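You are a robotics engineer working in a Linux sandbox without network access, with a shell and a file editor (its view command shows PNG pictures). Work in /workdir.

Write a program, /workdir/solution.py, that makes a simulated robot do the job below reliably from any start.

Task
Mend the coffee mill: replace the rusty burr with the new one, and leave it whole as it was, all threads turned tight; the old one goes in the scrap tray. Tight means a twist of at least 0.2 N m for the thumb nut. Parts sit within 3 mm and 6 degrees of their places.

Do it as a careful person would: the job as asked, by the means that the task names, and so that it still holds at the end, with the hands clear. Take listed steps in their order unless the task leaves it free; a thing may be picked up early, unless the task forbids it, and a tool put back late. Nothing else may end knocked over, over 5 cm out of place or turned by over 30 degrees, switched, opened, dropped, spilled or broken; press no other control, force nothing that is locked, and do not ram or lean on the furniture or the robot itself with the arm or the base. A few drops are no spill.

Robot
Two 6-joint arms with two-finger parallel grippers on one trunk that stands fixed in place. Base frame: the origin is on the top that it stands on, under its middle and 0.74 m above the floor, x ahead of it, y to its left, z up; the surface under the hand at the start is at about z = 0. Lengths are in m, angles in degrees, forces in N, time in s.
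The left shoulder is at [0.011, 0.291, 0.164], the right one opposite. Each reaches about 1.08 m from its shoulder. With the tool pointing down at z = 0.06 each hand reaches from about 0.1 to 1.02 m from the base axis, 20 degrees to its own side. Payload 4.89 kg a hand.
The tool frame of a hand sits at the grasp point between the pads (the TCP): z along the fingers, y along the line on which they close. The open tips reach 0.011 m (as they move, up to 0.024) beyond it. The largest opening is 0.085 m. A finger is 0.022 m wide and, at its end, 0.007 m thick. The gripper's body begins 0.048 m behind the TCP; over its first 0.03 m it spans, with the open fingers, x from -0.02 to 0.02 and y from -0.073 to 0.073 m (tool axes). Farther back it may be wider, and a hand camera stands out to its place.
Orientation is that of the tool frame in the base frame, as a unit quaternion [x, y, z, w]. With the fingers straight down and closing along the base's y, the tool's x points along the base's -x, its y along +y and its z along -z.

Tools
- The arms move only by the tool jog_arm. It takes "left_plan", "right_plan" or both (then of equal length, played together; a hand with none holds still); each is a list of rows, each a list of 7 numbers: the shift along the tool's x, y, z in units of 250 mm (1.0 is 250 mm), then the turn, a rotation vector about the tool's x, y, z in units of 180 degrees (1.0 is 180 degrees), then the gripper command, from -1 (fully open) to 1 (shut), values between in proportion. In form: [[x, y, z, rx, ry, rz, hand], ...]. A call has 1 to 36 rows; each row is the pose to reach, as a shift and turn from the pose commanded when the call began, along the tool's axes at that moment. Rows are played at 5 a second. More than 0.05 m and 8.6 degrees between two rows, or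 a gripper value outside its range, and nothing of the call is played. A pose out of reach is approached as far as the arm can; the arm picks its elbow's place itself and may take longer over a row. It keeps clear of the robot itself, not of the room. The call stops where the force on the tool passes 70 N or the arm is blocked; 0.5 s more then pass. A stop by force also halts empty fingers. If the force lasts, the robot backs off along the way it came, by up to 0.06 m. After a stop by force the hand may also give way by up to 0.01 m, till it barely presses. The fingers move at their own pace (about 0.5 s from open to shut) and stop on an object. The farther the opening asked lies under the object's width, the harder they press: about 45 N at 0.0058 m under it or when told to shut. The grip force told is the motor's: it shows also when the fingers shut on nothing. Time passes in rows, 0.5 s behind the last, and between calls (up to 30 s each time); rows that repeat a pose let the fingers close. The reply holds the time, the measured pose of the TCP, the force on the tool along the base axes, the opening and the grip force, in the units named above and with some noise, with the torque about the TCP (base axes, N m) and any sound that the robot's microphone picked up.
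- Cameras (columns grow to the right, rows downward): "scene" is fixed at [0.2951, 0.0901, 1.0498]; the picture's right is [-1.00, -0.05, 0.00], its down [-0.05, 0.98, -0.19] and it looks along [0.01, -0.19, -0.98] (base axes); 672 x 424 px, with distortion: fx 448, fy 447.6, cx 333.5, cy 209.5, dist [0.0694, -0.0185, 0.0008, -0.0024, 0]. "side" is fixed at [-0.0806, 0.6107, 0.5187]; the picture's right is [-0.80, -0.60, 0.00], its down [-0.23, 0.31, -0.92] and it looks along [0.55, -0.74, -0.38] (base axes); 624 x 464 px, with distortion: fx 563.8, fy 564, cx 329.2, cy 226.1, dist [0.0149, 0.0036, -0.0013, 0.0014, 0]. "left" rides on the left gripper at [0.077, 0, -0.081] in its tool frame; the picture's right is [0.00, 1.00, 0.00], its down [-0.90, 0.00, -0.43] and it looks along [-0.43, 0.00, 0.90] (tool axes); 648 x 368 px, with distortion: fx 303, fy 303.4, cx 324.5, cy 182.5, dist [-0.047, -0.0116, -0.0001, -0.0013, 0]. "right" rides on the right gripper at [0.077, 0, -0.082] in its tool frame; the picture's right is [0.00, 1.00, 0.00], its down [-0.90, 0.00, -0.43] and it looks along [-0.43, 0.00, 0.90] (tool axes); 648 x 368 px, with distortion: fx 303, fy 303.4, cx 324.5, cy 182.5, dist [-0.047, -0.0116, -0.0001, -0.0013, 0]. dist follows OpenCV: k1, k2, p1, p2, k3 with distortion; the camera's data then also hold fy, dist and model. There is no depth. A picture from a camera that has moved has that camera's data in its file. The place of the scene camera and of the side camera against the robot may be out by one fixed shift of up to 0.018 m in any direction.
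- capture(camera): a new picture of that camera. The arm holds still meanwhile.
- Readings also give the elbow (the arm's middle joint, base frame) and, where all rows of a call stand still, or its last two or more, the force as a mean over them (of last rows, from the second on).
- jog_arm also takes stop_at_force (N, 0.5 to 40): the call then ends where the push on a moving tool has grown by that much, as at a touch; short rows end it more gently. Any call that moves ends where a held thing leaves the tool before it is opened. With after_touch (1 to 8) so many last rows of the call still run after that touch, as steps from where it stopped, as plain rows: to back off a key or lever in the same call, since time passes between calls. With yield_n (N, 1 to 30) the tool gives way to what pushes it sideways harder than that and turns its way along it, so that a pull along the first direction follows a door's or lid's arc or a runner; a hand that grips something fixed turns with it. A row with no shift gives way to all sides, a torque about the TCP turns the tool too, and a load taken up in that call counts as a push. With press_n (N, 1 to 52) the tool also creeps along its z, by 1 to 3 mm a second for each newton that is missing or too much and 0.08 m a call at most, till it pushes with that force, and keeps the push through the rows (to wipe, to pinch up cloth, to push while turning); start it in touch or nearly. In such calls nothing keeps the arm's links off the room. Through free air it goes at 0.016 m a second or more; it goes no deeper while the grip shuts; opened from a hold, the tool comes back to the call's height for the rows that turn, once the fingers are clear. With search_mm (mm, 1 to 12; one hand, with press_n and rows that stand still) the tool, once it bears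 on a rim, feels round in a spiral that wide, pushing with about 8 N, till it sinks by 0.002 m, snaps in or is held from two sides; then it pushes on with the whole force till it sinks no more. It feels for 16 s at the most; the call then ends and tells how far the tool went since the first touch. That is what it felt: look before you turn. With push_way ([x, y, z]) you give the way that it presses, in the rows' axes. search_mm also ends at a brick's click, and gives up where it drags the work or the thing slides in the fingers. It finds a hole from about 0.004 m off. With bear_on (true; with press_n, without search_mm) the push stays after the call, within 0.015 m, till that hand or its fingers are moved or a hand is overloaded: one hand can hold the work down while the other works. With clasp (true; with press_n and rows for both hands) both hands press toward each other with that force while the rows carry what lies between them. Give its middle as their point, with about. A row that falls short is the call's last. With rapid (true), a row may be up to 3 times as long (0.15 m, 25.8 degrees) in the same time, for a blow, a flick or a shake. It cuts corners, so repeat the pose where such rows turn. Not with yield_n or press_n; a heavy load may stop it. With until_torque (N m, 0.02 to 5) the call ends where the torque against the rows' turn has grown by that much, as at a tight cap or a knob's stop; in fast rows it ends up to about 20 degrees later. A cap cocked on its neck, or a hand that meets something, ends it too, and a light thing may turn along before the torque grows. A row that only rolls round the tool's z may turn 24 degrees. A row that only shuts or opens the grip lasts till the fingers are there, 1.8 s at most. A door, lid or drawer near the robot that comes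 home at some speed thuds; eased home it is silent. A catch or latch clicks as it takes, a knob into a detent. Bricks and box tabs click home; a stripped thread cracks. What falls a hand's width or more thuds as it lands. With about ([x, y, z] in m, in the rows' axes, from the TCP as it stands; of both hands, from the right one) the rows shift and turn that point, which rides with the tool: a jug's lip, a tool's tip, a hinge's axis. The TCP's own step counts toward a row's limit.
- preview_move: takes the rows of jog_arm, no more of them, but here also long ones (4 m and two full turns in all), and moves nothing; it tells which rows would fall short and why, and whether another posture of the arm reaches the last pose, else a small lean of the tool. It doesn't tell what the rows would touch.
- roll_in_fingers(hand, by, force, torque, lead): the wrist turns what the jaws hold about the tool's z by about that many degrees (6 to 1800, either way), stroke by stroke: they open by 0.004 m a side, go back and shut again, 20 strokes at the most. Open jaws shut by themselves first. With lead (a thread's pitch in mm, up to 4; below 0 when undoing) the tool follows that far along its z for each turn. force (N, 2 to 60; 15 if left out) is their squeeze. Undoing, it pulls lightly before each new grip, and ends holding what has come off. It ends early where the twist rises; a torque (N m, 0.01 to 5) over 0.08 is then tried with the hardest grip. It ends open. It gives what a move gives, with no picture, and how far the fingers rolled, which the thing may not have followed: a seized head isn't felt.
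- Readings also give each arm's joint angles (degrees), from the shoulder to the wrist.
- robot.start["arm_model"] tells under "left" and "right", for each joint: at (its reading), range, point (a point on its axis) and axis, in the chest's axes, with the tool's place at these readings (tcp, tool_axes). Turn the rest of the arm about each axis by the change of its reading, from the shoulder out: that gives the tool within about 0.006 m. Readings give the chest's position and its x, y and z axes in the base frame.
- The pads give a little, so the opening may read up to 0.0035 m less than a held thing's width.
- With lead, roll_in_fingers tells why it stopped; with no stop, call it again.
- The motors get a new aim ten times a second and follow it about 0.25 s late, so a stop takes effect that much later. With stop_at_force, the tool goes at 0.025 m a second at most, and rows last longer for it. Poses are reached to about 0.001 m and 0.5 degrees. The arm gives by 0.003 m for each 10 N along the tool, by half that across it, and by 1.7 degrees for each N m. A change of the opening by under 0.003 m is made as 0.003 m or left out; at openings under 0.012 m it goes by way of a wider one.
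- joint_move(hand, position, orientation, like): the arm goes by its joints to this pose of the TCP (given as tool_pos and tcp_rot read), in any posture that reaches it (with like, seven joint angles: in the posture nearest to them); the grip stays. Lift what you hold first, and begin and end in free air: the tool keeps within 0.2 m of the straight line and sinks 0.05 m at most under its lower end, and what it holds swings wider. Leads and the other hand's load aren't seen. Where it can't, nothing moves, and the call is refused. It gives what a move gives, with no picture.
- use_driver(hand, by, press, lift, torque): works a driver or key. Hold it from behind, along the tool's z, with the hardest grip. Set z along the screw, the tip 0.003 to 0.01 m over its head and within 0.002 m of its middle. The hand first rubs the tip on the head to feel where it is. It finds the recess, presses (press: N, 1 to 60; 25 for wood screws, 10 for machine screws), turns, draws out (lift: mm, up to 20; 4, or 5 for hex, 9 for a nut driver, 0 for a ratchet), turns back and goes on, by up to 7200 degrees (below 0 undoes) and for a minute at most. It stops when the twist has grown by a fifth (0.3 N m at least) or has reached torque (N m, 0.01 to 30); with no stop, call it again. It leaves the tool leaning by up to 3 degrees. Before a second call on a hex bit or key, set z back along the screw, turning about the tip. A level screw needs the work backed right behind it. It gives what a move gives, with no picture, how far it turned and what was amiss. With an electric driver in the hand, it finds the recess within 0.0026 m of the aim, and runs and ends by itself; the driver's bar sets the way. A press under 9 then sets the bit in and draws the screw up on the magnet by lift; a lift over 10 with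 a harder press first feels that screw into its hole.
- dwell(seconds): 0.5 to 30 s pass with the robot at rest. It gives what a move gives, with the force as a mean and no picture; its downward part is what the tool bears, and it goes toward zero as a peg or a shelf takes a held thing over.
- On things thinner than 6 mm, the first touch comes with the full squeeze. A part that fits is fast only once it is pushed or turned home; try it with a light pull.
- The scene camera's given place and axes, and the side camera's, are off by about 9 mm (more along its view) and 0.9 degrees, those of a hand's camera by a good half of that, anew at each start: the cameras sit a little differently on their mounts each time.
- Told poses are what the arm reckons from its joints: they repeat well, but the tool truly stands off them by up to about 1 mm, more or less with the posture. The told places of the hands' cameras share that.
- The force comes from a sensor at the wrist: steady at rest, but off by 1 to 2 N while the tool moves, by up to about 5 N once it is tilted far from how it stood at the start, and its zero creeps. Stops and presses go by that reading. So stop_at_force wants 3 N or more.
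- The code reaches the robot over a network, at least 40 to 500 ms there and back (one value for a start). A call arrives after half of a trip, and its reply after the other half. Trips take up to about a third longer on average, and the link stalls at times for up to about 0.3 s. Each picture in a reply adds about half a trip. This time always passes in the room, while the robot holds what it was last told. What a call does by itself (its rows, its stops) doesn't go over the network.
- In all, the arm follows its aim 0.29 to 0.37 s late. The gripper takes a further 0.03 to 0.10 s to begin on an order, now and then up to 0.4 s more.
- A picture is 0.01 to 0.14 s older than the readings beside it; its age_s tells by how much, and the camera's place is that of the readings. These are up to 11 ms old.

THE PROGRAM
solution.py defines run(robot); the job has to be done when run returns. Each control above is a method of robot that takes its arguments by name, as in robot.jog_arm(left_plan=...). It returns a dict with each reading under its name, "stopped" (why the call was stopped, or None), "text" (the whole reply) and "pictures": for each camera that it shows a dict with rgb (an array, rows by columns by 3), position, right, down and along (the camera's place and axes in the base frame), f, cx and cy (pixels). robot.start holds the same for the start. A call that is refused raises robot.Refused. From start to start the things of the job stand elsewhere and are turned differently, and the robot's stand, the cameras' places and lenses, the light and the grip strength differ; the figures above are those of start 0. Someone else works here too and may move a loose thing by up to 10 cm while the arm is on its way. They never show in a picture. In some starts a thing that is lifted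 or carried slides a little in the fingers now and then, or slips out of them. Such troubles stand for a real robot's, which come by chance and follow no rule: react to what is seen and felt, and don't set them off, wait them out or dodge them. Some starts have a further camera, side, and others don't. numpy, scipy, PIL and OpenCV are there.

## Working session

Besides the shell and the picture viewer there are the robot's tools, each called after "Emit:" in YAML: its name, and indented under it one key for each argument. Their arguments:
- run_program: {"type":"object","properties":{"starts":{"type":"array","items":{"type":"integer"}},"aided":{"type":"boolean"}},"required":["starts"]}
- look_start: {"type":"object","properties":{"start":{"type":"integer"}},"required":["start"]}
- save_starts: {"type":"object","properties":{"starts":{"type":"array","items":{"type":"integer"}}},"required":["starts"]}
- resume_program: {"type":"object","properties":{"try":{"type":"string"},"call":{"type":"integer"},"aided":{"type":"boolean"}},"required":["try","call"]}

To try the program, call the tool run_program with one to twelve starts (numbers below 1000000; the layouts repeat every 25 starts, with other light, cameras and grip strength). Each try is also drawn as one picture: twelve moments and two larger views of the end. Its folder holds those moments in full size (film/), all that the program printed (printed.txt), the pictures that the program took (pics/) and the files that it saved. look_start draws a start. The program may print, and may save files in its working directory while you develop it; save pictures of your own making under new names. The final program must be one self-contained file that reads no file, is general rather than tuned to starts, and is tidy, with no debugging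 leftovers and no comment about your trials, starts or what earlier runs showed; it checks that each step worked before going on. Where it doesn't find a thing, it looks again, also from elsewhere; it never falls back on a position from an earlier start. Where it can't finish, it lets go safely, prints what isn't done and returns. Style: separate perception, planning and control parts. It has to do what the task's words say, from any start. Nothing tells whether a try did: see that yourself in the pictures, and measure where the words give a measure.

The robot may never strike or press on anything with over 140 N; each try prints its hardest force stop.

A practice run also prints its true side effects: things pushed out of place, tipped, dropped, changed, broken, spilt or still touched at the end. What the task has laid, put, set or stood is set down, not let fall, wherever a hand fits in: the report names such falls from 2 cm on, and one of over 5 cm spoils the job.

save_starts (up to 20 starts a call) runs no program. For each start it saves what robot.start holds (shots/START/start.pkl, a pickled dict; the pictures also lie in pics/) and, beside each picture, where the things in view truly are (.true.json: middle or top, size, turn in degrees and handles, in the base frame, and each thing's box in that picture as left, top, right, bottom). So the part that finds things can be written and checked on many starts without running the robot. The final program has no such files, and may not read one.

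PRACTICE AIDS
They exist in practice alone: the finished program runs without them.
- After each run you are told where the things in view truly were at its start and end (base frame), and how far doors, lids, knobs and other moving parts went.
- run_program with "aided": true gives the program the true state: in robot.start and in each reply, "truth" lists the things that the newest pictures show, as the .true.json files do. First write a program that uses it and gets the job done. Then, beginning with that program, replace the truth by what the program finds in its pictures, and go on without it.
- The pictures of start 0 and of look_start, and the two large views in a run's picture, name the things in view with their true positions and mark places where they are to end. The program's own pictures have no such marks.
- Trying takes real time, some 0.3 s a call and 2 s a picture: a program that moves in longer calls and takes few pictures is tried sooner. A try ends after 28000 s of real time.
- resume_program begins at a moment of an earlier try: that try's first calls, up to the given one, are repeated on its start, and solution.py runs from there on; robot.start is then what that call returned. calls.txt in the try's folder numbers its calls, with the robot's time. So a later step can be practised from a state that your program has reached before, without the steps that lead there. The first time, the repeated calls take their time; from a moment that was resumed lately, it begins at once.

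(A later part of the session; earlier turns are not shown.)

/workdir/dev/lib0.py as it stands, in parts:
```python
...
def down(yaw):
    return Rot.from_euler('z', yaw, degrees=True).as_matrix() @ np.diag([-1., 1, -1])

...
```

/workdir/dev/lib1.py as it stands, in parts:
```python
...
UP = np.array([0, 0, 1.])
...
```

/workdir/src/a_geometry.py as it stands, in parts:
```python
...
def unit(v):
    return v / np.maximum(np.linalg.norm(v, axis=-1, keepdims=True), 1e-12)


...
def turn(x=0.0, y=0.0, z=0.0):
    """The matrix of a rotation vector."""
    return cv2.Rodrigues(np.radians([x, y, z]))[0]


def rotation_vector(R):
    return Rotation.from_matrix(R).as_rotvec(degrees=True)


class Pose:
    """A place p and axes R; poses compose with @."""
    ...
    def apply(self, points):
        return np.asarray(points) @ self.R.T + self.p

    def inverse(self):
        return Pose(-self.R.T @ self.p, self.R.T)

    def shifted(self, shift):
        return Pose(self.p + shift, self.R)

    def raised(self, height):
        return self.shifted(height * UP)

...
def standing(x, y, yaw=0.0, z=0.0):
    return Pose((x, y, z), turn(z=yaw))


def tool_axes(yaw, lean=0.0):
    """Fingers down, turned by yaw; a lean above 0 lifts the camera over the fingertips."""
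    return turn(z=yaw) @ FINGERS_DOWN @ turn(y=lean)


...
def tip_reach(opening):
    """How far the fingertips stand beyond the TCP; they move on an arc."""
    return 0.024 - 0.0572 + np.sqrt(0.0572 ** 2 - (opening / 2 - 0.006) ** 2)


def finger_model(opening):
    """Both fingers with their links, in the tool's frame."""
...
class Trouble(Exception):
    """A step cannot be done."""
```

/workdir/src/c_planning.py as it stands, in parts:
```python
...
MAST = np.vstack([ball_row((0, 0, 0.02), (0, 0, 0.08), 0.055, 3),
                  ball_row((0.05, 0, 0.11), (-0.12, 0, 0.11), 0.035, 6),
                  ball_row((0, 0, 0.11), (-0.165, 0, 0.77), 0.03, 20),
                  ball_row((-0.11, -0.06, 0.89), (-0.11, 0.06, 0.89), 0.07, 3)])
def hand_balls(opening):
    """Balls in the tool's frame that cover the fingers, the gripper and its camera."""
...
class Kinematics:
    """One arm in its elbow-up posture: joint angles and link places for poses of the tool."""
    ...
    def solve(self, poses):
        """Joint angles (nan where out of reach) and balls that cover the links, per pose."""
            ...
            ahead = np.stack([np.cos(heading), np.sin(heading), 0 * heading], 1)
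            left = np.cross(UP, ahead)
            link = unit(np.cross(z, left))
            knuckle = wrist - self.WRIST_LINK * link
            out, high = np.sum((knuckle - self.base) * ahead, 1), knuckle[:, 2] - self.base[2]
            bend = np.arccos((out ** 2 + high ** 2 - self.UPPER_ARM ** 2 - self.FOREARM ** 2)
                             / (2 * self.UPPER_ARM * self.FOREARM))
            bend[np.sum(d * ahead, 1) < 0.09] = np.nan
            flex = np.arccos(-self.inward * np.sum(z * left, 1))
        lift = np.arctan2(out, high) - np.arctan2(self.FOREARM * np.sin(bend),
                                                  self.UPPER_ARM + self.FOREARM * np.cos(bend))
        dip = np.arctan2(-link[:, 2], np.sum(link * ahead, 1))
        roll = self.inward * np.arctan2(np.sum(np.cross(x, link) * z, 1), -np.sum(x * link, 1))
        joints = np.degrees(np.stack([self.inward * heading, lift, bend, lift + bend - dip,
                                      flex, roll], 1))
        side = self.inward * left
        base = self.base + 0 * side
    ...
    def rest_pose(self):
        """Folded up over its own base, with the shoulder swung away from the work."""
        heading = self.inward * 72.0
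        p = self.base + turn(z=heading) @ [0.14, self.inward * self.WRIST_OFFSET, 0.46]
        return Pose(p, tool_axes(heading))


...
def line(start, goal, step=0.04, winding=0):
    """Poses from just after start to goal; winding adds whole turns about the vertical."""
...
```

```bash
cd /workdir; sed -i 's/flex = np.arccos(-self.inward/flex = np.arccos(self.inward/' src/c_planning.py
cat >> src/c_planning.py <<'EOF'
@dataclass
class Grip:
    """A way to hold a thing: the tool's pose in the thing's frame and the openings."""
    tool: Pose
    width: float
    opening: float


def upright_grips(tip_height, width, opening, yaws=range(0, 360, 15)):
    place = UP * (tip_height + tip_reach(width))
    return [Grip(Pose(place, tool_axes(yaw)), width, opening) for yaw in yaws]


def leaning_grips(corner_height, width, opening, radii=(0.0,), lean=41.0):
    """Grips with the pads' lower corners, which keep the hand's body away from the shaft."""
    grips = []
    for yaw, radius in itertools.product(range(0, 360, 15), radii):
        R = tool_axes(yaw, lean)
        corner = R @ [-PAD_HALF_WIDTH, radius, tip_reach(width)]
        grips.append(Grip(Pose(UP * corner_height - corner, R), width, opening))
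    return grips


BURR_GRIPS = leaning_grips(0.0012, 0.0365, 0.043)
GRIPS = {
    NUT: upright_grips(0.002, 0.027, 0.046),
    CRANK: upright_grips(0.002, 0.026, 0.046, yaws=(0, 180)),
    COVER: upright_grips(0.0205, 0.024, 0.044),
    HOPPER: leaning_grips(0.0388, 0.0053, 0.015, radii=(-0.0405, 0.0405)),
    OLD_BURR: BURR_GRIPS,
    NEW_BURR: BURR_GRIPS,
}


class Planner:
    """Chooses poses and routes that keep an arm and its load clear of everything known."""

    GOOD, LEAST = 0.025, 0.004

    def __init__(self, start, world):
        self.world = world
        self.arms = {side: Kinematics(start, side) for side in ("left", "right")}
        self.hands = {}

    def body(self, side, poses, opening):
        joints, links = self.arms[side].solve(poses)
        balls = hand_balls(opening)
        hand = np.array([np.c_[pose.apply(balls[:, :3]), balls[:, 3]] for pose in poses])
        return joints, links, hand

    def robot_balls(self, hand):
        """The mast and the other arm."""
        other = next(h for h in self.hands.values() if h is not hand)
        _, links, fingers = self.body(other.side, [other.pose], other.opening)
        balls = np.vstack([MAST, links[0], fingers[0]])
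        return balls[np.isfinite(balls).all(axis=1)]

    def distance(self, balls, ignore=()):
        """The distance of each ball from the nearest thing."""
        nearest = np.full(balls.shape[:-1], 0.2)
        for thing, pose in self.world.items():
            if thing in ignore:
                continue
            local = pose.inverse().apply(balls[..., :3])
            near = np.all((local > thing.corners.min(0) - 0.15)
                          & (local < thing.corners.max(0) + 0.15), axis=-1)
            for solid in thing.solids:
                away = (local[near] @ solid.normals.T - solid.offsets).max(axis=1)
                nearest[near] = np.minimum(nearest[near], away - balls[near][:, 3])
        return nearest

    def check(self, hand, poses, opening, touching=()):
        """Clearance and joint angles at each pose.

        The fingers and the load may come up to the things named in touching.
        """
        def apart(a, b):
            between = np.linalg.norm(a[:, :, None, :3] - b[:, None, :, :3], axis=-1)
            return (between - a[:, :, None, 3] - b[:, None, :, 3]).min(axis=(1, 2))

        joints, links, gripper = self.body(hand.side, poses, opening)
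        moving = np.concatenate([links[:, 5:], gripper], axis=1)
        rooms = [self.distance(links[:, 5:]).min(axis=1),
                 self.distance(gripper, touching).min(axis=1),
                 apart(moving, self.robot_balls(hand)[None]) - 0.008,
                 apart(moving[:, 31:], links[:, :18]) - 0.008,
                 apart(gripper, links[:, 22:33]),
                 (moving[:, :-10, 2] - moving[:, :-10, 3]).min(axis=1)]
        if hand.load:
            points = np.array([(pose @ hand.hold).apply(hand.load.corners[::3]) for pose in poses])
            load = np.concatenate([points, np.full(points.shape[:2] + (1,), 0.002)], axis=-1)
            rooms.append(self.distance(load, touching).min(axis=1))
        room = np.nan_to_num(np.min(rooms, axis=0), nan=-1.0)
        return np.where(self.arms[hand.side].slack(joints) > 1.0, room, -1.0), joints

    def rank(self, hand, poses, opening, touching=(), lift=0.0):
        """The indices of the poses that can be taken and left straight upward, best first."""
        room, slack = np.full(len(poses), np.inf), np.full(len(poses), np.inf)
        for height in np.linspace(lift, 0, 1 + int(np.ceil(lift / 0.045))):
            there, joints = self.check(hand, [a.raised(height) for a in poses], opening, touching)
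            room = np.minimum(room, there)
            slack = np.minimum(slack, self.arms[hand.side].slack(joints))
        now = self.arms[hand.side].solve([hand.pose])[0]
        travel = np.nan_to_num(np.abs(joints - now)).max(axis=1)
        merit = np.minimum(room / 0.035, 1) * 2 + np.minimum(slack / 30, 1) - travel / 300
        return [i for i in np.argsort(-merit) if room[i] >= self.LEAST]

    def route(self, hand, goal, opening):
        """A clear way to goal: straight if that will do, else over the things."""
        start, best, best_room = hand.pose, None, -1.0
        ends = self.check(hand, [start, goal], opening)[0]
        heights = [max(start.p[2], goal.p[2])]
        heights += [z for z in (0.27, 0.33, 0.41) if z > heights[0] + 0.02]
        detours = [None, (0.36, -0.12 * self.arms[hand.side].inward)]
        ways = [(None, None)] + list(itertools.product(detours, heights))
        for (detour, height), winding in itertools.product(ways, (0, 1, -1)):
            path = self.way(start, goal, height, detour, winding)
            joints = self.arms[hand.side].solve([start] + path)[0]
            if not np.all(np.abs(np.diff(joints, axis=0)) < 60):
                continue
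            room = self.check(hand, path, opening)[0]
            for end, end_room in zip((start, goal), ends):
                away = np.array([np.linalg.norm(a.p - end.p) for a in path])
                if 0 <= end_room + 0.01 < self.GOOD + 0.01:
                    room[(away < 0.06) & (room >= end_room - 0.001)] = self.GOOD
            if room.min() >= self.GOOD:
                return path
            if room.min() > best_room:
                best, best_room = path, room.min()
        if best_room < self.LEAST:
            raise Trouble(f"there is no clear way for the {hand.side} arm")
        return best

    @staticmethod
    def way(start, goal, height, detour, winding):
        if height is None:
            return line(start, goal, winding=winding)
        a, b = start.raised(height - start.p[2]), goal.raised(height - goal.p[2])
        across = line(a, b, 0.02 if detour else 0.04, winding)
        if detour:
            bow = np.append(detour, height) - (a.p + b.p) / 2
            across = [pose.shifted(bow * np.sin(np.pi * (i + 1) / len(across)))
                      for i, pose in enumerate(across)]
        stations = [start, a] + across + [goal]
        return [pose for u, v in zip(stations, stations[1:]) for pose in line(u, v)
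                if not (np.allclose(u.p, v.p) and np.allclose(u.R, v.R))] or [goal]

    def free_spots(self, hand, thing):
        """Poses on the table for a part: with room around it, near the mill, handy for the arm."""
        feet = [pose.apply(t.corners)[:, :2] for t, pose in self.world.items()]
        feet += [arm.base[None, :2] for arm in self.arms.values()]
        table = cv2.convexHull(np.vstack(feet).astype(np.float32))
        mill, base = self.world[BOX], self.arms[hand.side].base
        yaws = (0,) if thing.is_round else range(0, 360, 45)
        spots = [standing(x, y, yaw) for x in np.arange(0.14, 0.56, 0.025)
                 for y in np.arange(-0.35, 0.36, 0.025) for yaw in yaws
                 if cv2.pointPolygonTest(table, (x, y), True) > 0]
        points = np.array([spot.apply(thing.corners[::5]) for spot in spots])
        room = self.distance(np.concatenate([points, 0 * points[..., :1]], axis=-1)).min(axis=1)
        reach = np.array([np.linalg.norm((spot.p - base)[:2]) for spot in spots])
        cost = (np.array([gap(spot, mill) for spot in spots]) + 6 * np.maximum(0.06 - room, 0)
                + 2 * np.maximum(np.abs(reach - 0.52) - 0.13, 0)
                + 2 * np.maximum(0.16 - np.linalg.norm(points[..., :2], axis=-1).min(axis=1), 0))
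        return [spots[i] for i in np.argsort(cost) if room[i] > 0.025]


EOF
cat > src/d_control.py <<'EOF'
# ======================================================================================
# Control
# ======================================================================================

def grip_command(opening):
    return float(np.clip(1 - 2 * opening / MAX_OPENING, -1, 1))


class Hand:
    """One arm with its gripper and camera. It keeps track of the pose last commanded."""

    ROLL_STEP = 23.6

    def __init__(self, robot, side):
        self.robot, self.side = robot, side
        self.reading = robot.start
        self.pose = self.measured
        self.asked = self.opening
        self.load = None
        self.hold = None
        picture = robot.start["pictures"].get(side) or self.picture()
        self.mount = self.pose.inverse() @ camera_pose(picture)
        self.correction = Pose()

    @property
    def measured(self):
        return Pose(self.reading[f"{self.side}_tool_pos"],
                    Rotation.from_quat(self.reading[f"{self.side}_tcp_rot"]).as_matrix())

    @property
    def opening(self):
        return float(np.clip(self.reading[f"{self.side}_gripper_width"], 0, MAX_OPENING))

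    @property
    def force(self):
        return np.array(self.reading[f"{self.side}_wrist_force"], float)

    @property
    def twist(self):
        return float(self.reading[f"{self.side}_ft_torque"][2])

    @property
    def wrist_roll(self):
        """The last joint's angle, growing as the downward tool turns anticlockwise from above."""
        angle = self.reading[f"{self.side}_joint angles"][-1]
        return angle if self.side == "left" else -angle

    def picture(self):
        return self.robot.capture(camera=self.side)["pictures"][self.side]

    def look(self):
        view = View(self.picture(), self.correction)
        view.tool = view.told @ self.mount.inverse()
        view.fingers = finger_model(self.opening)
        return view

    def jog(self, rows, **options):
        """Play rows of (shift, rotation vector, opening); tell whether the call was stopped."""
        plan = [[float(v) for v in (*np.divide(shift, 0.25), *np.divide(angles, 180.0),
                                    grip_command(opening))] for shift, angles, opening in rows]
        self.reading = self.robot.jog_arm(**{f"{self.side}_plan": plan}, **options)
        shift, angles, self.asked = rows[-1]
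        aim, now = self.pose @ Pose(shift, turn(*angles)), self.measured
        miss = aim.inverse() @ now
        miss_angles = rotation_vector(miss.R)
        stopped = bool(self.reading["stopped"])
        if (stopped or "press_n" in options or "out of reach" in self.reading["text"]
                or np.linalg.norm(miss.p) > 0.012 or np.linalg.norm(miss_angles) > 5):
            self.pose = now
        elif len(rows) > 2 and plan[-1] == plan[-3] and np.linalg.norm(shift) > 0.004:
            self.pose = aim @ Pose(0.4 * miss.p, turn(*(0.4 * miss_angles)))
        else:
            self.pose = aim
        return stopped

    def follow(self, poses, opening=None, rest=2, **options):
        """Go through the poses and rest on the last; tell whether the move was stopped."""
        opening = self.asked if opening is None else opening
        poses = list(poses) + [poses[-1]] * rest
        while poses:
            rows, origin = [], self.pose.inverse()
            while poses and len(rows) < 36:
                step = origin @ poses[0]
                angles = rotation_vector(step.R)
                if rows and np.linalg.norm(angles) > 170:
                    break
                rows.append((step.p, angles, opening))
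                goal = poses.pop(0)
            if self.jog(rows, **options) or np.linalg.norm(goal.p - self.pose.p) > 0.004:
                return True
        return False

    def slide(self, goal, step=0.02, force=None, rest=0):
        """Go straight to goal, or until the push grows by force; tell whether it was stopped."""
        options = {"stop_at_force": force} if force else {}
        return self.follow(line(self.pose, goal, step), rest=rest, **options)

    def set_opening(self, opening):
        self.jog([((0, 0, 0), (0, 0, 0), opening)])

    def stand_still(self):
        self.jog([((0, 0, 0), (0, 0, 0), self.asked)] * 2)

    def roll(self, angle, opening, place=None, step=ROLL_STEP, **options):
        """Set the fingers, then roll about the tool's z while the TCP goes to place."""
        count = max(1, int(np.ceil(abs(angle) / step)))
        shift = np.zeros(3) if place is None else self.pose.inverse().apply(place)
        first = 0 if opening != self.asked else 1
        return self.jog([(shift * k / count, (0, 0, angle * k / count), opening)
                         for k in range(first, count + 1)], **options)

    def feel_for_hole(self):
        """Spiral about with a light downward push until the load sinks."""
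        way = [float(v) for v in self.pose.R.T @ -UP]
        self.jog([((0, 0, 0), (0, 0, 0), self.asked)] * 3, press_n=4, search_mm=4, push_way=way)


EOF
cat > src/b_perception.py <<'EOF'
def camera_pose(picture):
    axes = np.stack([picture["right"], picture["down"], picture["along"]], axis=1)
    return Pose(picture["position"], Rotation.from_matrix(axes).as_matrix())
class View:
    def __init__(self, picture, correction): self.told = camera_pose(picture)
EOF
cat > dev/rec.py <<'EOF'


import pickle as _pickle
class _Recorder:
    def __init__(self, robot):
        self._robot, self.start, self.Refused = robot, robot.start, robot.Refused
        self.log = [('start', {}, robot.start)]
    def __getattr__(self, name):
        def call(**kw):
            r = getattr(self._robot, name)(**kw)
            self.log.append((name, kw, r)); return r
        return call
_run = run
def run(robot):
    rec = _Recorder(robot)
    globals()['REC'] = rec
    try: _run(rec)
    finally:
        log = []
        for n, kw, r in rec.log:
            r = dict(r); r['pictures'] = {c: dict(p, rgb=cv2.imencode('.png', p['rgb'])[1].tobytes()) for c, p in r['pictures'].items()}
            log.append((n, kw, r))
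        for i in range(0, len(log), 60): _pickle.dump(log[i:i+60], open(f'log{i//60:02d}.pkl', 'wb'))
def TRUTH(r):
    names = {'coffee mill box': BOX, 'new burr': NEW_BURR, 'rusty burr': OLD_BURR, 'mill hopper': HOPPER, 'hopper cover': COVER, 'mill crank': CRANK, 'thumb nut': NUT, 'scrap tray': TRAY, 'leaflet': LEAFLET}
    W = {}
    for t in r.get('truth', []):
        th = names[t['name']]
        if 'centre' not in t: W.setdefault(th, standing(*t['top'][:2], t['yaw'])); continue
        P = standing(*t['centre'][:2], t['yaw'] + (90 if th is LEAFLET else 0), t['centre'][2] - t['size'][2]/2)
        if th is CRANK: P = P @ Pose((-0.042, 0, 0))
        P.ttilt = t['tilt']; W[th] = P
    return W
EOF
cat > dev/e7.py <<'EOF'
def run(robot):
    world = {}
    pl = Planner(robot.start, world)
    L, R = Hand(robot, 'left'), Hand(robot, 'right'); pl.hands = {'left': L, 'right': R}
    def go(h, goal, op=0.085):
        st = h.follow(pl.route(h, goal, op), op)
        print(h.side, h.reading['time'], st, np.round((h.measured.p - goal.p)*1000, 1), h.reading[h.side+'_joint angles'], [l[:150] for l in h.reading['text'].split('\n') if not l.startswith(('left_', 'right_', 'chest', 'time', 'left joints', 'right joints'))])
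    go(L, Pose((0.36, 0.15, 0.40), tool_axes(0, 12))); L.look()
    go(R, pl.arms['right'].rest_pose())
    go(L, Pose((0.29, -0.2, 0.38), tool_axes(0, 15))); L.look()
    world.update(TRUTH(robot.log[-1][2]))
    m = world[BOX]
    for yaw, lean, z, d in [(40, 0, 0.25, 0.02), (-20, 20, 0.30, -0.03), (-80, 0, 0.235, 0), (-140, 0, 0.25, 0.02)]:
        Rm = tool_axes(yaw, lean)
        go(L, Pose(m.p + UP*z - Rm[:, 0]*d, Rm)); L.look()
    for thing, grips in ((NEW_BURR, BURR_GRIPS),):
        poses = [world[thing] @ g.tool for g in grips]
        order = pl.rank(L, poses, 0.05, (thing,), 0.07); print(order)
        if order:
            go(L, poses[order[0]].raised(0.07), 0.05); L.look()
            L.slide(poses[order[0]].raised(0.003), rest=2); L.look(); print(L.reading['stopped'], L.measured.p - poses[order[0]].p)
EOF
cat > dev/tp.py <<'EOF'
import pickle, json, glob, time
src=''.join(open(f'src/{n}.py').read() for n in ('a_geometry','b_perception','c_planning','d_control'))
exec(src+'\ndef run(r): pass\n'+open('dev/rec.py').read())
class Fake: pass
for s in range(25):
    st=pickle.load(open(f'shots/{s}/start.pkl','rb')); f=Fake(); f.start=st
    T=TRUTH({'truth':sum([json.load(open(x))['things'] for x in glob.glob(f'shots/{s}/pics/*.true.json')],[])})
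    world=dict(T); pl=Planner(st,world); L,R=Hand(f,'left'),Hand(f,'right'); pl.hands={'left':L,'right':R}
    t0=time.time(); out=[]
    def go(h,g,op=0.085):
        try:
            path=pl.route(h,g,op); out.append(f'{len(path)}:{pl.check(h,path,op)[0].min()*1000:.0f}')
        except Trouble: out.append('FAIL')
        h.pose=g
    go(L, Pose((0.36, 0.15, 0.40), tool_axes(0, 12))); go(R, pl.arms['right'].rest_pose()); go(L, Pose((0.29, -0.2, 0.38), tool_axes(0, 15)))
    m=world[BOX]
    for yaw, lean, z, d in [(40, 0, 0.25, 0.02), (-20, 20, 0.30, -0.03), (-80, 0, 0.235, 0), (-140, 0, 0.25, 0.02)]:
        Rm = tool_axes(yaw, lean); go(L, Pose(m.p + UP*z - Rm[:, 0]*d, Rm))
    world[OLD_BURR]=m.raised(0.09)
    for th in (NUT,CRANK,COVER,HOPPER,OLD_BURR,NEW_BURR):
        poses=[world[th]@g.tool for g in GRIPS[th]]; touch=(th,) if th is NEW_BURR else (BOX,)+tuple(t for t in STACK if world[t].p[2]>0.05)
        o=pl.rank(L,poses,GRIPS[th][0].opening,touch,0.1)
        out.append(f'| {th.name[:3]} {len(o)}'+(f' {pl.check(L,[poses[o[0]]],0.045,touch)[0][0]*1000:.0f}' if o else ''))
        if th is NEW_BURR: break
        g=GRIPS[th][o[0]]; del world[th]
        sp=world[TRAY].raised(0.004) if th is OLD_BURR else pl.free_spots(L,th)[0]
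        out.append(f'({sp.p[0]:.2f},{sp.p[1]:.2f}) {len(pl.rank(L,[sp@x.tool for x in GRIPS[th]],0.045,(TRAY,) if th is OLD_BURR else (),0.07))}'); world[th]=sp
    print(s,*out,f'{time.time()-t0:.1f}s')
EOF
python3 dev/tp.py
```

```text
0 3:96 16:65 9:96 6:42 9:47 9:28 8:30 | thu 24 96 (0.29,0.03) 0 | cra 2 96 (0.46,0.03) 0 | cov 24 96 (0.27,-0.22) 19 | hop 46 50 (0.19,-0.02) 30 | rus 24 50 (0.31,0.18) 18 | new 1 8 0.8s
1 4:96 35:77 9:96 6:42 9:47 9:28 8:30 | thu 23 96 (0.29,-0.07) 0 | cra 1 96 (0.44,-0.02) 0 | cov 23 96 (0.19,-0.22) 24 | hop 36 57 (0.19,0.05) 26 | rus 19 42 (0.36,0.13) 22 | new 6 26 0.7s
2 3:74 16:69 9:74 6:43 9:47 9:28 8:30 | thu 23 74 (0.19,-0.02) 0 | cra 2 74 (0.34,0.05) 0 | cov 23 74 (0.49,0.10) 20 | hop 46 56 (0.14,-0.15) 27 | rus 23 56 (0.21,0.23) 14 | new 8 22 0.7s
3 6:74 FAIL 9:74 6:43 9:47 9:28 8:30 | thu 23 89 (0.19,-0.05) 0 | cra 2 96 (0.29,-0.17) 0 | cov 23 89 (0.34,0.20) 20 | hop 39 37 (0.27,-0.35) 2 | rus 19 57 (0.16,0.13) 11 | new 0 0.6s
4 5:96 FAIL 9:96 6:43 9:47 9:28 8:30 | thu 23 89 (0.19,0.00) 0 | cra 2 89 (0.34,-0.12) 0 | cov 23 89 (0.14,-0.30) 2 | hop 39 47 (0.44,0.08) 41 | rus 19 51 (0.26,0.18) 17 | new 10 40 0.6s
5 3:96 14:80 9:96 7:43 9:47 9:28 8:30 | thu 23 96 (0.24,0.00) 0 | cra 2 84 (0.36,-0.15) 0 | cov 23 96 (0.24,-0.17) 23 | hop 46 50 (0.46,0.20) 45 | rus 24 49 (0.31,0.18) 16 | new 8 17 0.7s
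6 5:96 35:23 9:96 6:43 9:47 9:28 8:30 | thu 23 90 (0.17,-0.07) 0 | cra 2 85 (0.17,-0.22) 0 | cov 23 90 (0.31,0.03) 18 | hop 47 57 (0.24,-0.27) 12 | rus 23 43 (0.26,0.18) 17 | new 0 0.7s
7 3:96 17:72 9:96 6:43 9:47 9:28 8:30 | thu 23 96 (0.21,-0.05) 0 | cra 2 84 (0.36,0.08) 0 | cov 23 96 (0.34,-0.25) 19 | hop 47 56 (0.49,0.25) 41 | rus 23 37 (0.31,0.28) 16 | new 8 20 0.7s
8 5:96 FAIL 9:96 6:43 9:47 9:28 8:30 | thu 23 88 (0.24,-0.10) 0 | cra 2 90 (0.36,-0.20) 0 | cov 23 88 (0.41,0.15) 18 | hop 34 51 (0.34,-0.12) 21 | rus 19 38 (0.26,0.13) 17 | new 2 4 0.6s
9 3:96 15:70 9:96 7:43 9:47 9:28 8:30 | thu 23 96 (0.44,0.10) 0 | cra 2 84 (0.24,-0.05) 0 | cov 23 96 (0.19,0.05) 21 | hop 47 56 (0.39,-0.20) 25 | rus 23 54 (0.31,0.23) 17 | new 5 13 0.7s
10 4:96 FAIL 9:96 6:42 9:47 9:28 8:30 | thu 23 91 (0.29,-0.02) 0 | cra 2 96 (0.17,0.05) 0 | cov 23 91 (0.29,-0.25) 18 | hop 40 41 (0.36,0.18) 40 | rus 19 45 (0.36,0.38) 17 | new 13 19 0.6s
11 6:96 FAIL 9:96 6:42 9:47 9:28 8:30 | thu 23 88 (0.17,-0.05) 0 | cra 2 96 (0.31,-0.17) 0 | cov 23 88 (0.24,0.08) 23 | hop 42 37 (0.46,0.13) 27 | rus 19 34 (0.26,0.23) 16 | new 5 9 0.6s
12 3:96 38:77 9:96 6:42 9:47 9:28 8:30 | thu 23 95 (0.34,-0.02) 0 | cra 1 96 (0.27,-0.17) 0 | cov 23 95 (0.54,0.08) 24 | hop 38 56 (0.19,0.03) 28 | rus 22 56 (0.36,0.18) 19 | new 9 31 0.6s
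13 3:74 FAIL 9:74 6:43 9:47 9:28 8:30 | thu 24 71 (0.17,-0.20) 0 | cra 2 66 (0.29,-0.07) 0 | cov 24 56 (0.29,-0.17) 19 | hop 35 38 (0.41,0.08) 34 | rus 18 38 (0.21,0.18) 16 | new 3 17 0.6s
14 6:87 34:37 9:96 6:43 9:47 9:28 8:30 | thu 23 96 (0.39,-0.15) 0 | cra 2 85 (0.14,-0.22) 0 | cov 23 96 (0.14,0.05) 8 | hop 46 43 (0.46,0.20) 30 | rus 23 53 (0.31,0.13) 19 | new 5 41 0.7s
15 5:96 13:78 9:96 6:43 9:47 9:28 8:30 | thu 23 93 (0.39,-0.05) 0 | cra 2 86 (0.24,-0.20) 0 | cov 23 93 (0.14,-0.20) 20 | hop 46 36 (0.49,0.08) 45 | rus 24 40 (0.36,0.23) 18 | new 6 46 0.7s
16 4:96 33:28 9:96 6:43 9:47 9:28 8:30 | thu 23 95 (0.21,-0.12) 0 | cra 2 88 (0.41,-0.07) 0 | cov 23 95 (0.14,-0.27) 18 | hop 39 56 (0.46,0.13) 43 | rus 23 56 (0.31,0.13) 20 | new 2 16 0.7s
17 5:96 15:70 9:96 6:43 9:47 9:27 8:29 | thu 24 92 (0.14,-0.15) 0 | cra 2 96 (0.29,-0.20) 0 | cov 24 92 (0.41,0.13) 20 | hop 46 36 (0.19,0.08) 12 | rus 24 42 (0.26,0.23) 16 | new 5 34 0.6s
18 8:74 FAIL 9:74 6:43 9:47 9:28 8:30 | thu 23 74 (0.31,-0.10) 0 | cra 2 74 (0.14,-0.22) 0 | cov 23 74 (0.21,0.03) 23 | hop 36 47 (0.14,-0.15) 21 | rus 19 46 (0.21,0.23) 14 | new 0 0.6s
19 4:96 34:78 9:96 6:42 9:47 9:28 8:30 | thu 24 92 (0.24,0.00) 0 | cra 2 96 (0.17,-0.20) 0 | cov 24 92 (0.34,0.08) 23 | hop 46 50 (0.36,-0.27) 10 | rus 24 49 (0.26,0.23) 16 | new 5 30 0.7s
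20 4:96 FAIL 9:96 6:42 9:47 9:28 8:30 | thu 23 94 (0.21,-0.02) 0 | cra 2 96 (0.14,-0.20) 0 | cov 23 87 (0.34,0.00) 19 | hop 47 54 (0.29,-0.32) 8 | rus 23 39 (0.26,0.18) 17 | new 5 14 0.7s
21 3:96 15:70 9:96 6:43 9:47 9:28 8:30 | thu 23 96 (0.31,0.05) 0 | cra 2 87 (0.19,-0.07) 0 | cov 23 96 (0.44,0.08) 20 | hop 46 45 (0.19,0.03) 22 | rus 24 45 (0.31,0.23) 17 | new 8 33 0.7s
22 3:74 33:27 9:74 6:43 9:47 9:27 8:29 | thu 23 74 (0.34,-0.02) 0 | cra 2 74 (0.14,-0.22) 0 | cov 23 74 (0.41,0.13) 24 | hop 40 37 (0.36,-0.15) 27 | rus 20 54 (0.21,0.23) 14 | new 5 14 0.6s
23 7:96 FAIL 9:96 6:42 9:47 9:28 8:30 | thu 23 89 (0.17,-0.07) 0 | cra 1 96 (0.36,-0.12) 0 | cov 23 89 (0.41,0.00) 23 | hop 46 57 (0.19,0.08) 25 | rus 23 39 (0.31,0.23) 17 | new 4 16 0.7s
24 6:74 FAIL 9:74 6:43 9:47 9:28 8:30 | thu 23 74 (0.14,-0.10) 0 | cra 2 74 (0.29,0.00) 0 | cov 23 74 (0.39,0.15) 22 | hop 47 55 (0.14,-0.22) 14 | rus 23 38 (0.21,0.23) 14 | new 2 14 0.7s
```

```bash
cd /workdir; python3 - <<'EOF'
s=open('src/c_planning.py').read()
old=s[s.index("        detours = [None"):s.index("            joints = self.arms[hand.side].solve([start] + path)[0]")]
s=s.replace(old,'''        ways = [(0.0, None)] + list(itertools.product((0.0, 0.08, 0.18), heights))
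        outward = unit(((start.p + goal.p) / 2 - self.arms[hand.side].base) * [1, 1, 0] + [0.2, 0, 0])
        for (bow, height), winding in itertools.product(ways, (0, 1, -1)):
            path = self.way(start, goal, height, bow * outward, winding)
''')
old=s[s.index("    @staticmethod\n    def way"):s.index("    def free_spots")]
s=s.replace(old,'''    @staticmethod
    def way(start, goal, height, bow, winding):
        """Up to a height, across on a line that bows out in its middle, and down."""
        if height is None:
            return line(start, goal, winding=winding)
        a, b = start.raised(height - start.p[2]), goal.raised(height - goal.p[2])
        across = line(a, b, 0.025 if bow.any() else 0.04, winding)
        across = [pose.shifted(bow * np.sin(np.pi * (i + 1) / len(across)))
                  for i, pose in enumerate(across)]
        stations = [start, a] + across + [goal]
        return [pose for u, v in zip(stations, stations[1:]) for pose in line(u, v, 0.041)
                if not (np.allclose(u.p, v.p) and np.allclose(u.R, v.R))] or [goal]

''')
s=s.replace('''                + 2 * np.maximum(0.16 - np.linalg.norm(points[..., :2], axis=-1).min(axis=1), 0))
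''','''                + 2 * np.maximum(0.16 - points[..., 0].min(axis=1), 0))
        if NEW_BURR in self.world:
            cost += [3 * max(0.2 - gap(spot, self.world[NEW_BURR]), 0) for spot in spots]
''').replace("np.abs(reach - 0.52) - 0.13","np.abs(reach - 0.5) - 0.12")
open('src/c_planning.py','w').write(s)
EOF
cat >> dev/tp.py <<'EOF'
w=dict(world); del world[NUT]
P=[w[NUT]@x.tool for x in GRIPS[NUT]][:3]; print(P[0].p, pl.check(L,P,0.045))
EOF
python3 dev/tp.py | sed 's/ 6:4.*8:30//'
```

```text
0 3:96 16:65 9:96 | thu 24 96 (0.46,0.03) 0 | cra 2 96 (0.44,0.18) 1 | cov 24 96 (0.54,0.13) 23 | hop 46 50 (0.27,0.03) 35 | rus 24 50 (0.31,0.18) 18 | new 6 25 0.8s
1 4:96 34:58 9:96 | thu 23 96 (0.29,-0.07) 0 | cra 1 96 (0.44,-0.02) 0 | cov 23 96 (0.19,-0.20) 23 | hop 36 57 (0.19,0.05) 26 | rus 19 42 (0.36,0.13) 22 | new 6 26 0.7s
2 3:74 16:69 9:74 | thu 23 74 (0.19,-0.02) 0 | cra 2 74 (0.34,0.05) 0 | cov 23 74 (0.49,0.10) 20 | hop 46 56 (0.24,0.08) 31 | rus 23 56 (0.21,0.23) 14 | new 10 50 0.7s
3 6:74 FAIL 9:74 | thu 23 89 (0.19,-0.05) 0 | cra 2 96 (0.29,-0.15) 0 | cov 23 89 (0.34,0.20) 20 | hop 39 37 (0.31,-0.35) 2 | rus 19 57 (0.16,0.13) 11 | new 1 14 0.7s
4 5:96 FAIL 9:96 | thu 23 89 (0.19,0.00) 0 | cra 2 89 (0.34,-0.05) 0 | cov 23 89 (0.49,0.08) 22 | hop 39 47 (0.39,-0.10) 29 | rus 19 51 (0.26,0.18) 17 | new 10 24 0.7s
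5 3:96 14:80 9:96 7:43 9:47 9:28 8:30 | thu 23 96 (0.24,0.00) 0 | cra 2 84 (0.44,0.13) 0 | cov 23 96 (0.21,-0.15) 23 | hop 46 50 (0.44,-0.17) 25 | rus 24 49 (0.31,0.18) 16 | new 8 26 0.7s
6 5:96 35:23 9:96 | thu 23 90 (0.19,-0.02) 0 | cra 2 85 (0.34,-0.02) 0 | cov 23 90 (0.41,0.23) 20 | hop 47 57 (0.14,-0.12) 16 | rus 23 43 (0.26,0.18) 17 | new 4 38 0.7s
7 3:96 17:72 9:96 | thu 23 96 (0.36,0.08) 0 | cra 2 84 (0.21,0.05) 0 | cov 23 96 (0.49,0.25) 23 | hop 47 56 (0.27,0.10) 37 | rus 23 37 (0.31,0.28) 16 | new 8 29 0.7s
8 5:96 FAIL 9:96 | thu 23 88 (0.24,-0.10) 0 | cra 2 90 (0.34,-0.12) 0 | cov 23 88 (0.41,0.15) 18 | hop 34 51 (0.14,-0.12) 18 | rus 19 38 (0.26,0.13) 17 | new 2 4 0.7s
9 3:96 15:70 9:96 7:43 9:47 9:28 8:30 | thu 23 96 (0.44,0.10) 0 | cra 2 84 (0.27,0.05) 0 | cov 23 96 (0.49,0.23) 24 | hop 47 56 (0.21,0.10) 36 | rus 23 54 (0.31,0.23) 17 | new 11 51 0.7s
10 4:96 FAIL 9:96 | thu 23 91 (0.34,-0.10) 0 | cra 2 96 (0.27,-0.22) 0 | cov 23 91 (0.19,-0.32) 17 | hop 40 41 (0.14,0.05) 14 | rus 19 45 (0.36,0.38) 17 | new 17 37 0.7s
11 6:96 FAIL 9:96 | thu 23 88 (0.19,-0.02) 0 | cra 2 96 (0.31,-0.15) 0 | cov 23 88 (0.41,0.13) 19 | hop 42 37 (0.21,0.08) 38 | rus 19 34 (0.26,0.23) 16 | new 5 9 0.7s
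12 3:96 37:57 9:96 | thu 23 95 (0.34,-0.02) 0 | cra 1 96 (0.46,0.03) 0 | cov 23 95 (0.21,-0.15) 23 | hop 38 56 (0.19,0.08) 25 | rus 22 56 (0.36,0.18) 19 | new 9 31 0.7s
13 3:74 FAIL 9:74 | thu 24 71 (0.29,-0.07) 0 | cra 2 66 (0.17,-0.20) 0 | cov 24 56 (0.39,0.08) 23 | hop 35 38 (0.27,-0.17) 27 | rus 18 38 (0.21,0.18) 16 | new 3 14 0.6s
14 6:87 25:37 9:96 | thu 23 96 (0.17,0.05) 0 | cra 2 85 (0.39,-0.10) 0 | cov 23 96 (0.46,0.20) 19 | hop 46 43 (0.14,-0.07) 10 | rus 23 50 (0.31,0.13) 19 | new 5 39 0.7s
15 5:96 13:78 9:96 | thu 23 93 (0.39,-0.05) 0 | cra 2 86 (0.19,-0.17) 0 | cov 23 93 (0.19,0.13) 20 | hop 46 36 (0.49,0.08) 45 | rus 24 40 (0.36,0.23) 18 | new 6 54 0.7s
16 4:96 FAIL 9:96 | thu 23 95 (0.21,-0.12) 0 | cra 2 88 (0.41,-0.07) 0 | cov 23 95 (0.49,0.13) 23 | hop 39 56 (0.24,-0.02) 38 | rus 23 56 (0.31,0.13) 20 | new 2 16 0.7s
17 5:96 15:70 9:96 6:43 9:47 9:27 8:29 | thu 24 92 (0.21,0.08) 0 | cra 2 96 (0.17,-0.17) 0 | cov 24 92 (0.41,0.13) 20 | hop 46 36 (0.31,-0.17) 19 | rus 24 42 (0.26,0.23) 16 | new 5 38 0.7s
18 8:74 FAIL 9:74 | thu 23 74 (0.31,-0.10) 0 | cra 2 74 (0.24,0.03) 1 | cov 23 74 (0.36,0.05) 23 | hop 36 47 (0.21,-0.07) 32 | rus 19 46 (0.21,0.23) 14 | new 10 17 0.7s
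19 4:96 34:57 9:96 | thu 24 92 (0.29,0.03) 0 | cra 2 96 (0.39,-0.05) 0 | cov 24 92 (0.19,-0.27) 20 | hop 46 50 (0.19,0.08) 25 | rus 24 49 (0.26,0.23) 16 | new 5 34 0.8s
20 4:96 FAIL 9:96 | thu 23 94 (0.21,-0.02) 0 | cra 2 96 (0.34,0.00) 0 | cov 23 87 (0.41,0.20) 21 | hop 47 54 (0.29,-0.32) 8 | rus 23 39 (0.26,0.18) 17 | new 5 21 0.8s
21 3:96 15:70 9:96 | thu 23 96 (0.31,0.05) 0 | cra 2 87 (0.19,0.00) 0 | cov 23 96 (0.44,0.08) 20 | hop 46 45 (0.41,-0.25) 21 | rus 24 45 (0.31,0.23) 17 | new 8 28 0.7s
22 3:74 28:27 9:74 6:43 9:47 9:27 8:29 | thu 23 74 (0.31,0.03) 0 | cra 2 74 (0.19,0.05) 0 | cov 23 74 (0.39,0.18) 23 | hop 40 37 (0.39,-0.05) 26 | rus 20 54 (0.21,0.23) 14 | new 12 42 0.7s
23 7:96 FAIL 9:96 | thu 23 89 (0.46,-0.05) 19 | cra 1 96 (0.39,-0.17) 0 | cov 23 89 (0.46,0.13) 23 | hop 46 57 (0.14,-0.05) 21 | rus 23 39 (0.31,0.23) 17 | new 15 36 0.7s
24 6:74 FAIL 9:74 | thu 23 74 (0.29,0.00) 0 | cra 2 74 (0.17,-0.05) 0 | cov 23 74 (0.39,0.15) 22 | hop 47 55 (0.14,-0.12) 14 | rus 23 38 (0.21,0.23) 14 | new 5 34 0.7s
[2.90000000e-01 3.33066907e-16 2.55061725e-02] (array([0.00764042, 0.0151424 , 0.00072857]), array([[ 45.04367525,  15.62134882, 125.67084035, 141.29218918,
         90.        ,  45.04367525],
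       [ 45.04367525,  15.62134882, 125.67084035, 141.29218918,
         90.        ,  60.04367525],
       [ 45.04367525,  15.62134882, 125.67084035, 141.29218918,
         90.        ,  75.04367525]]))
```

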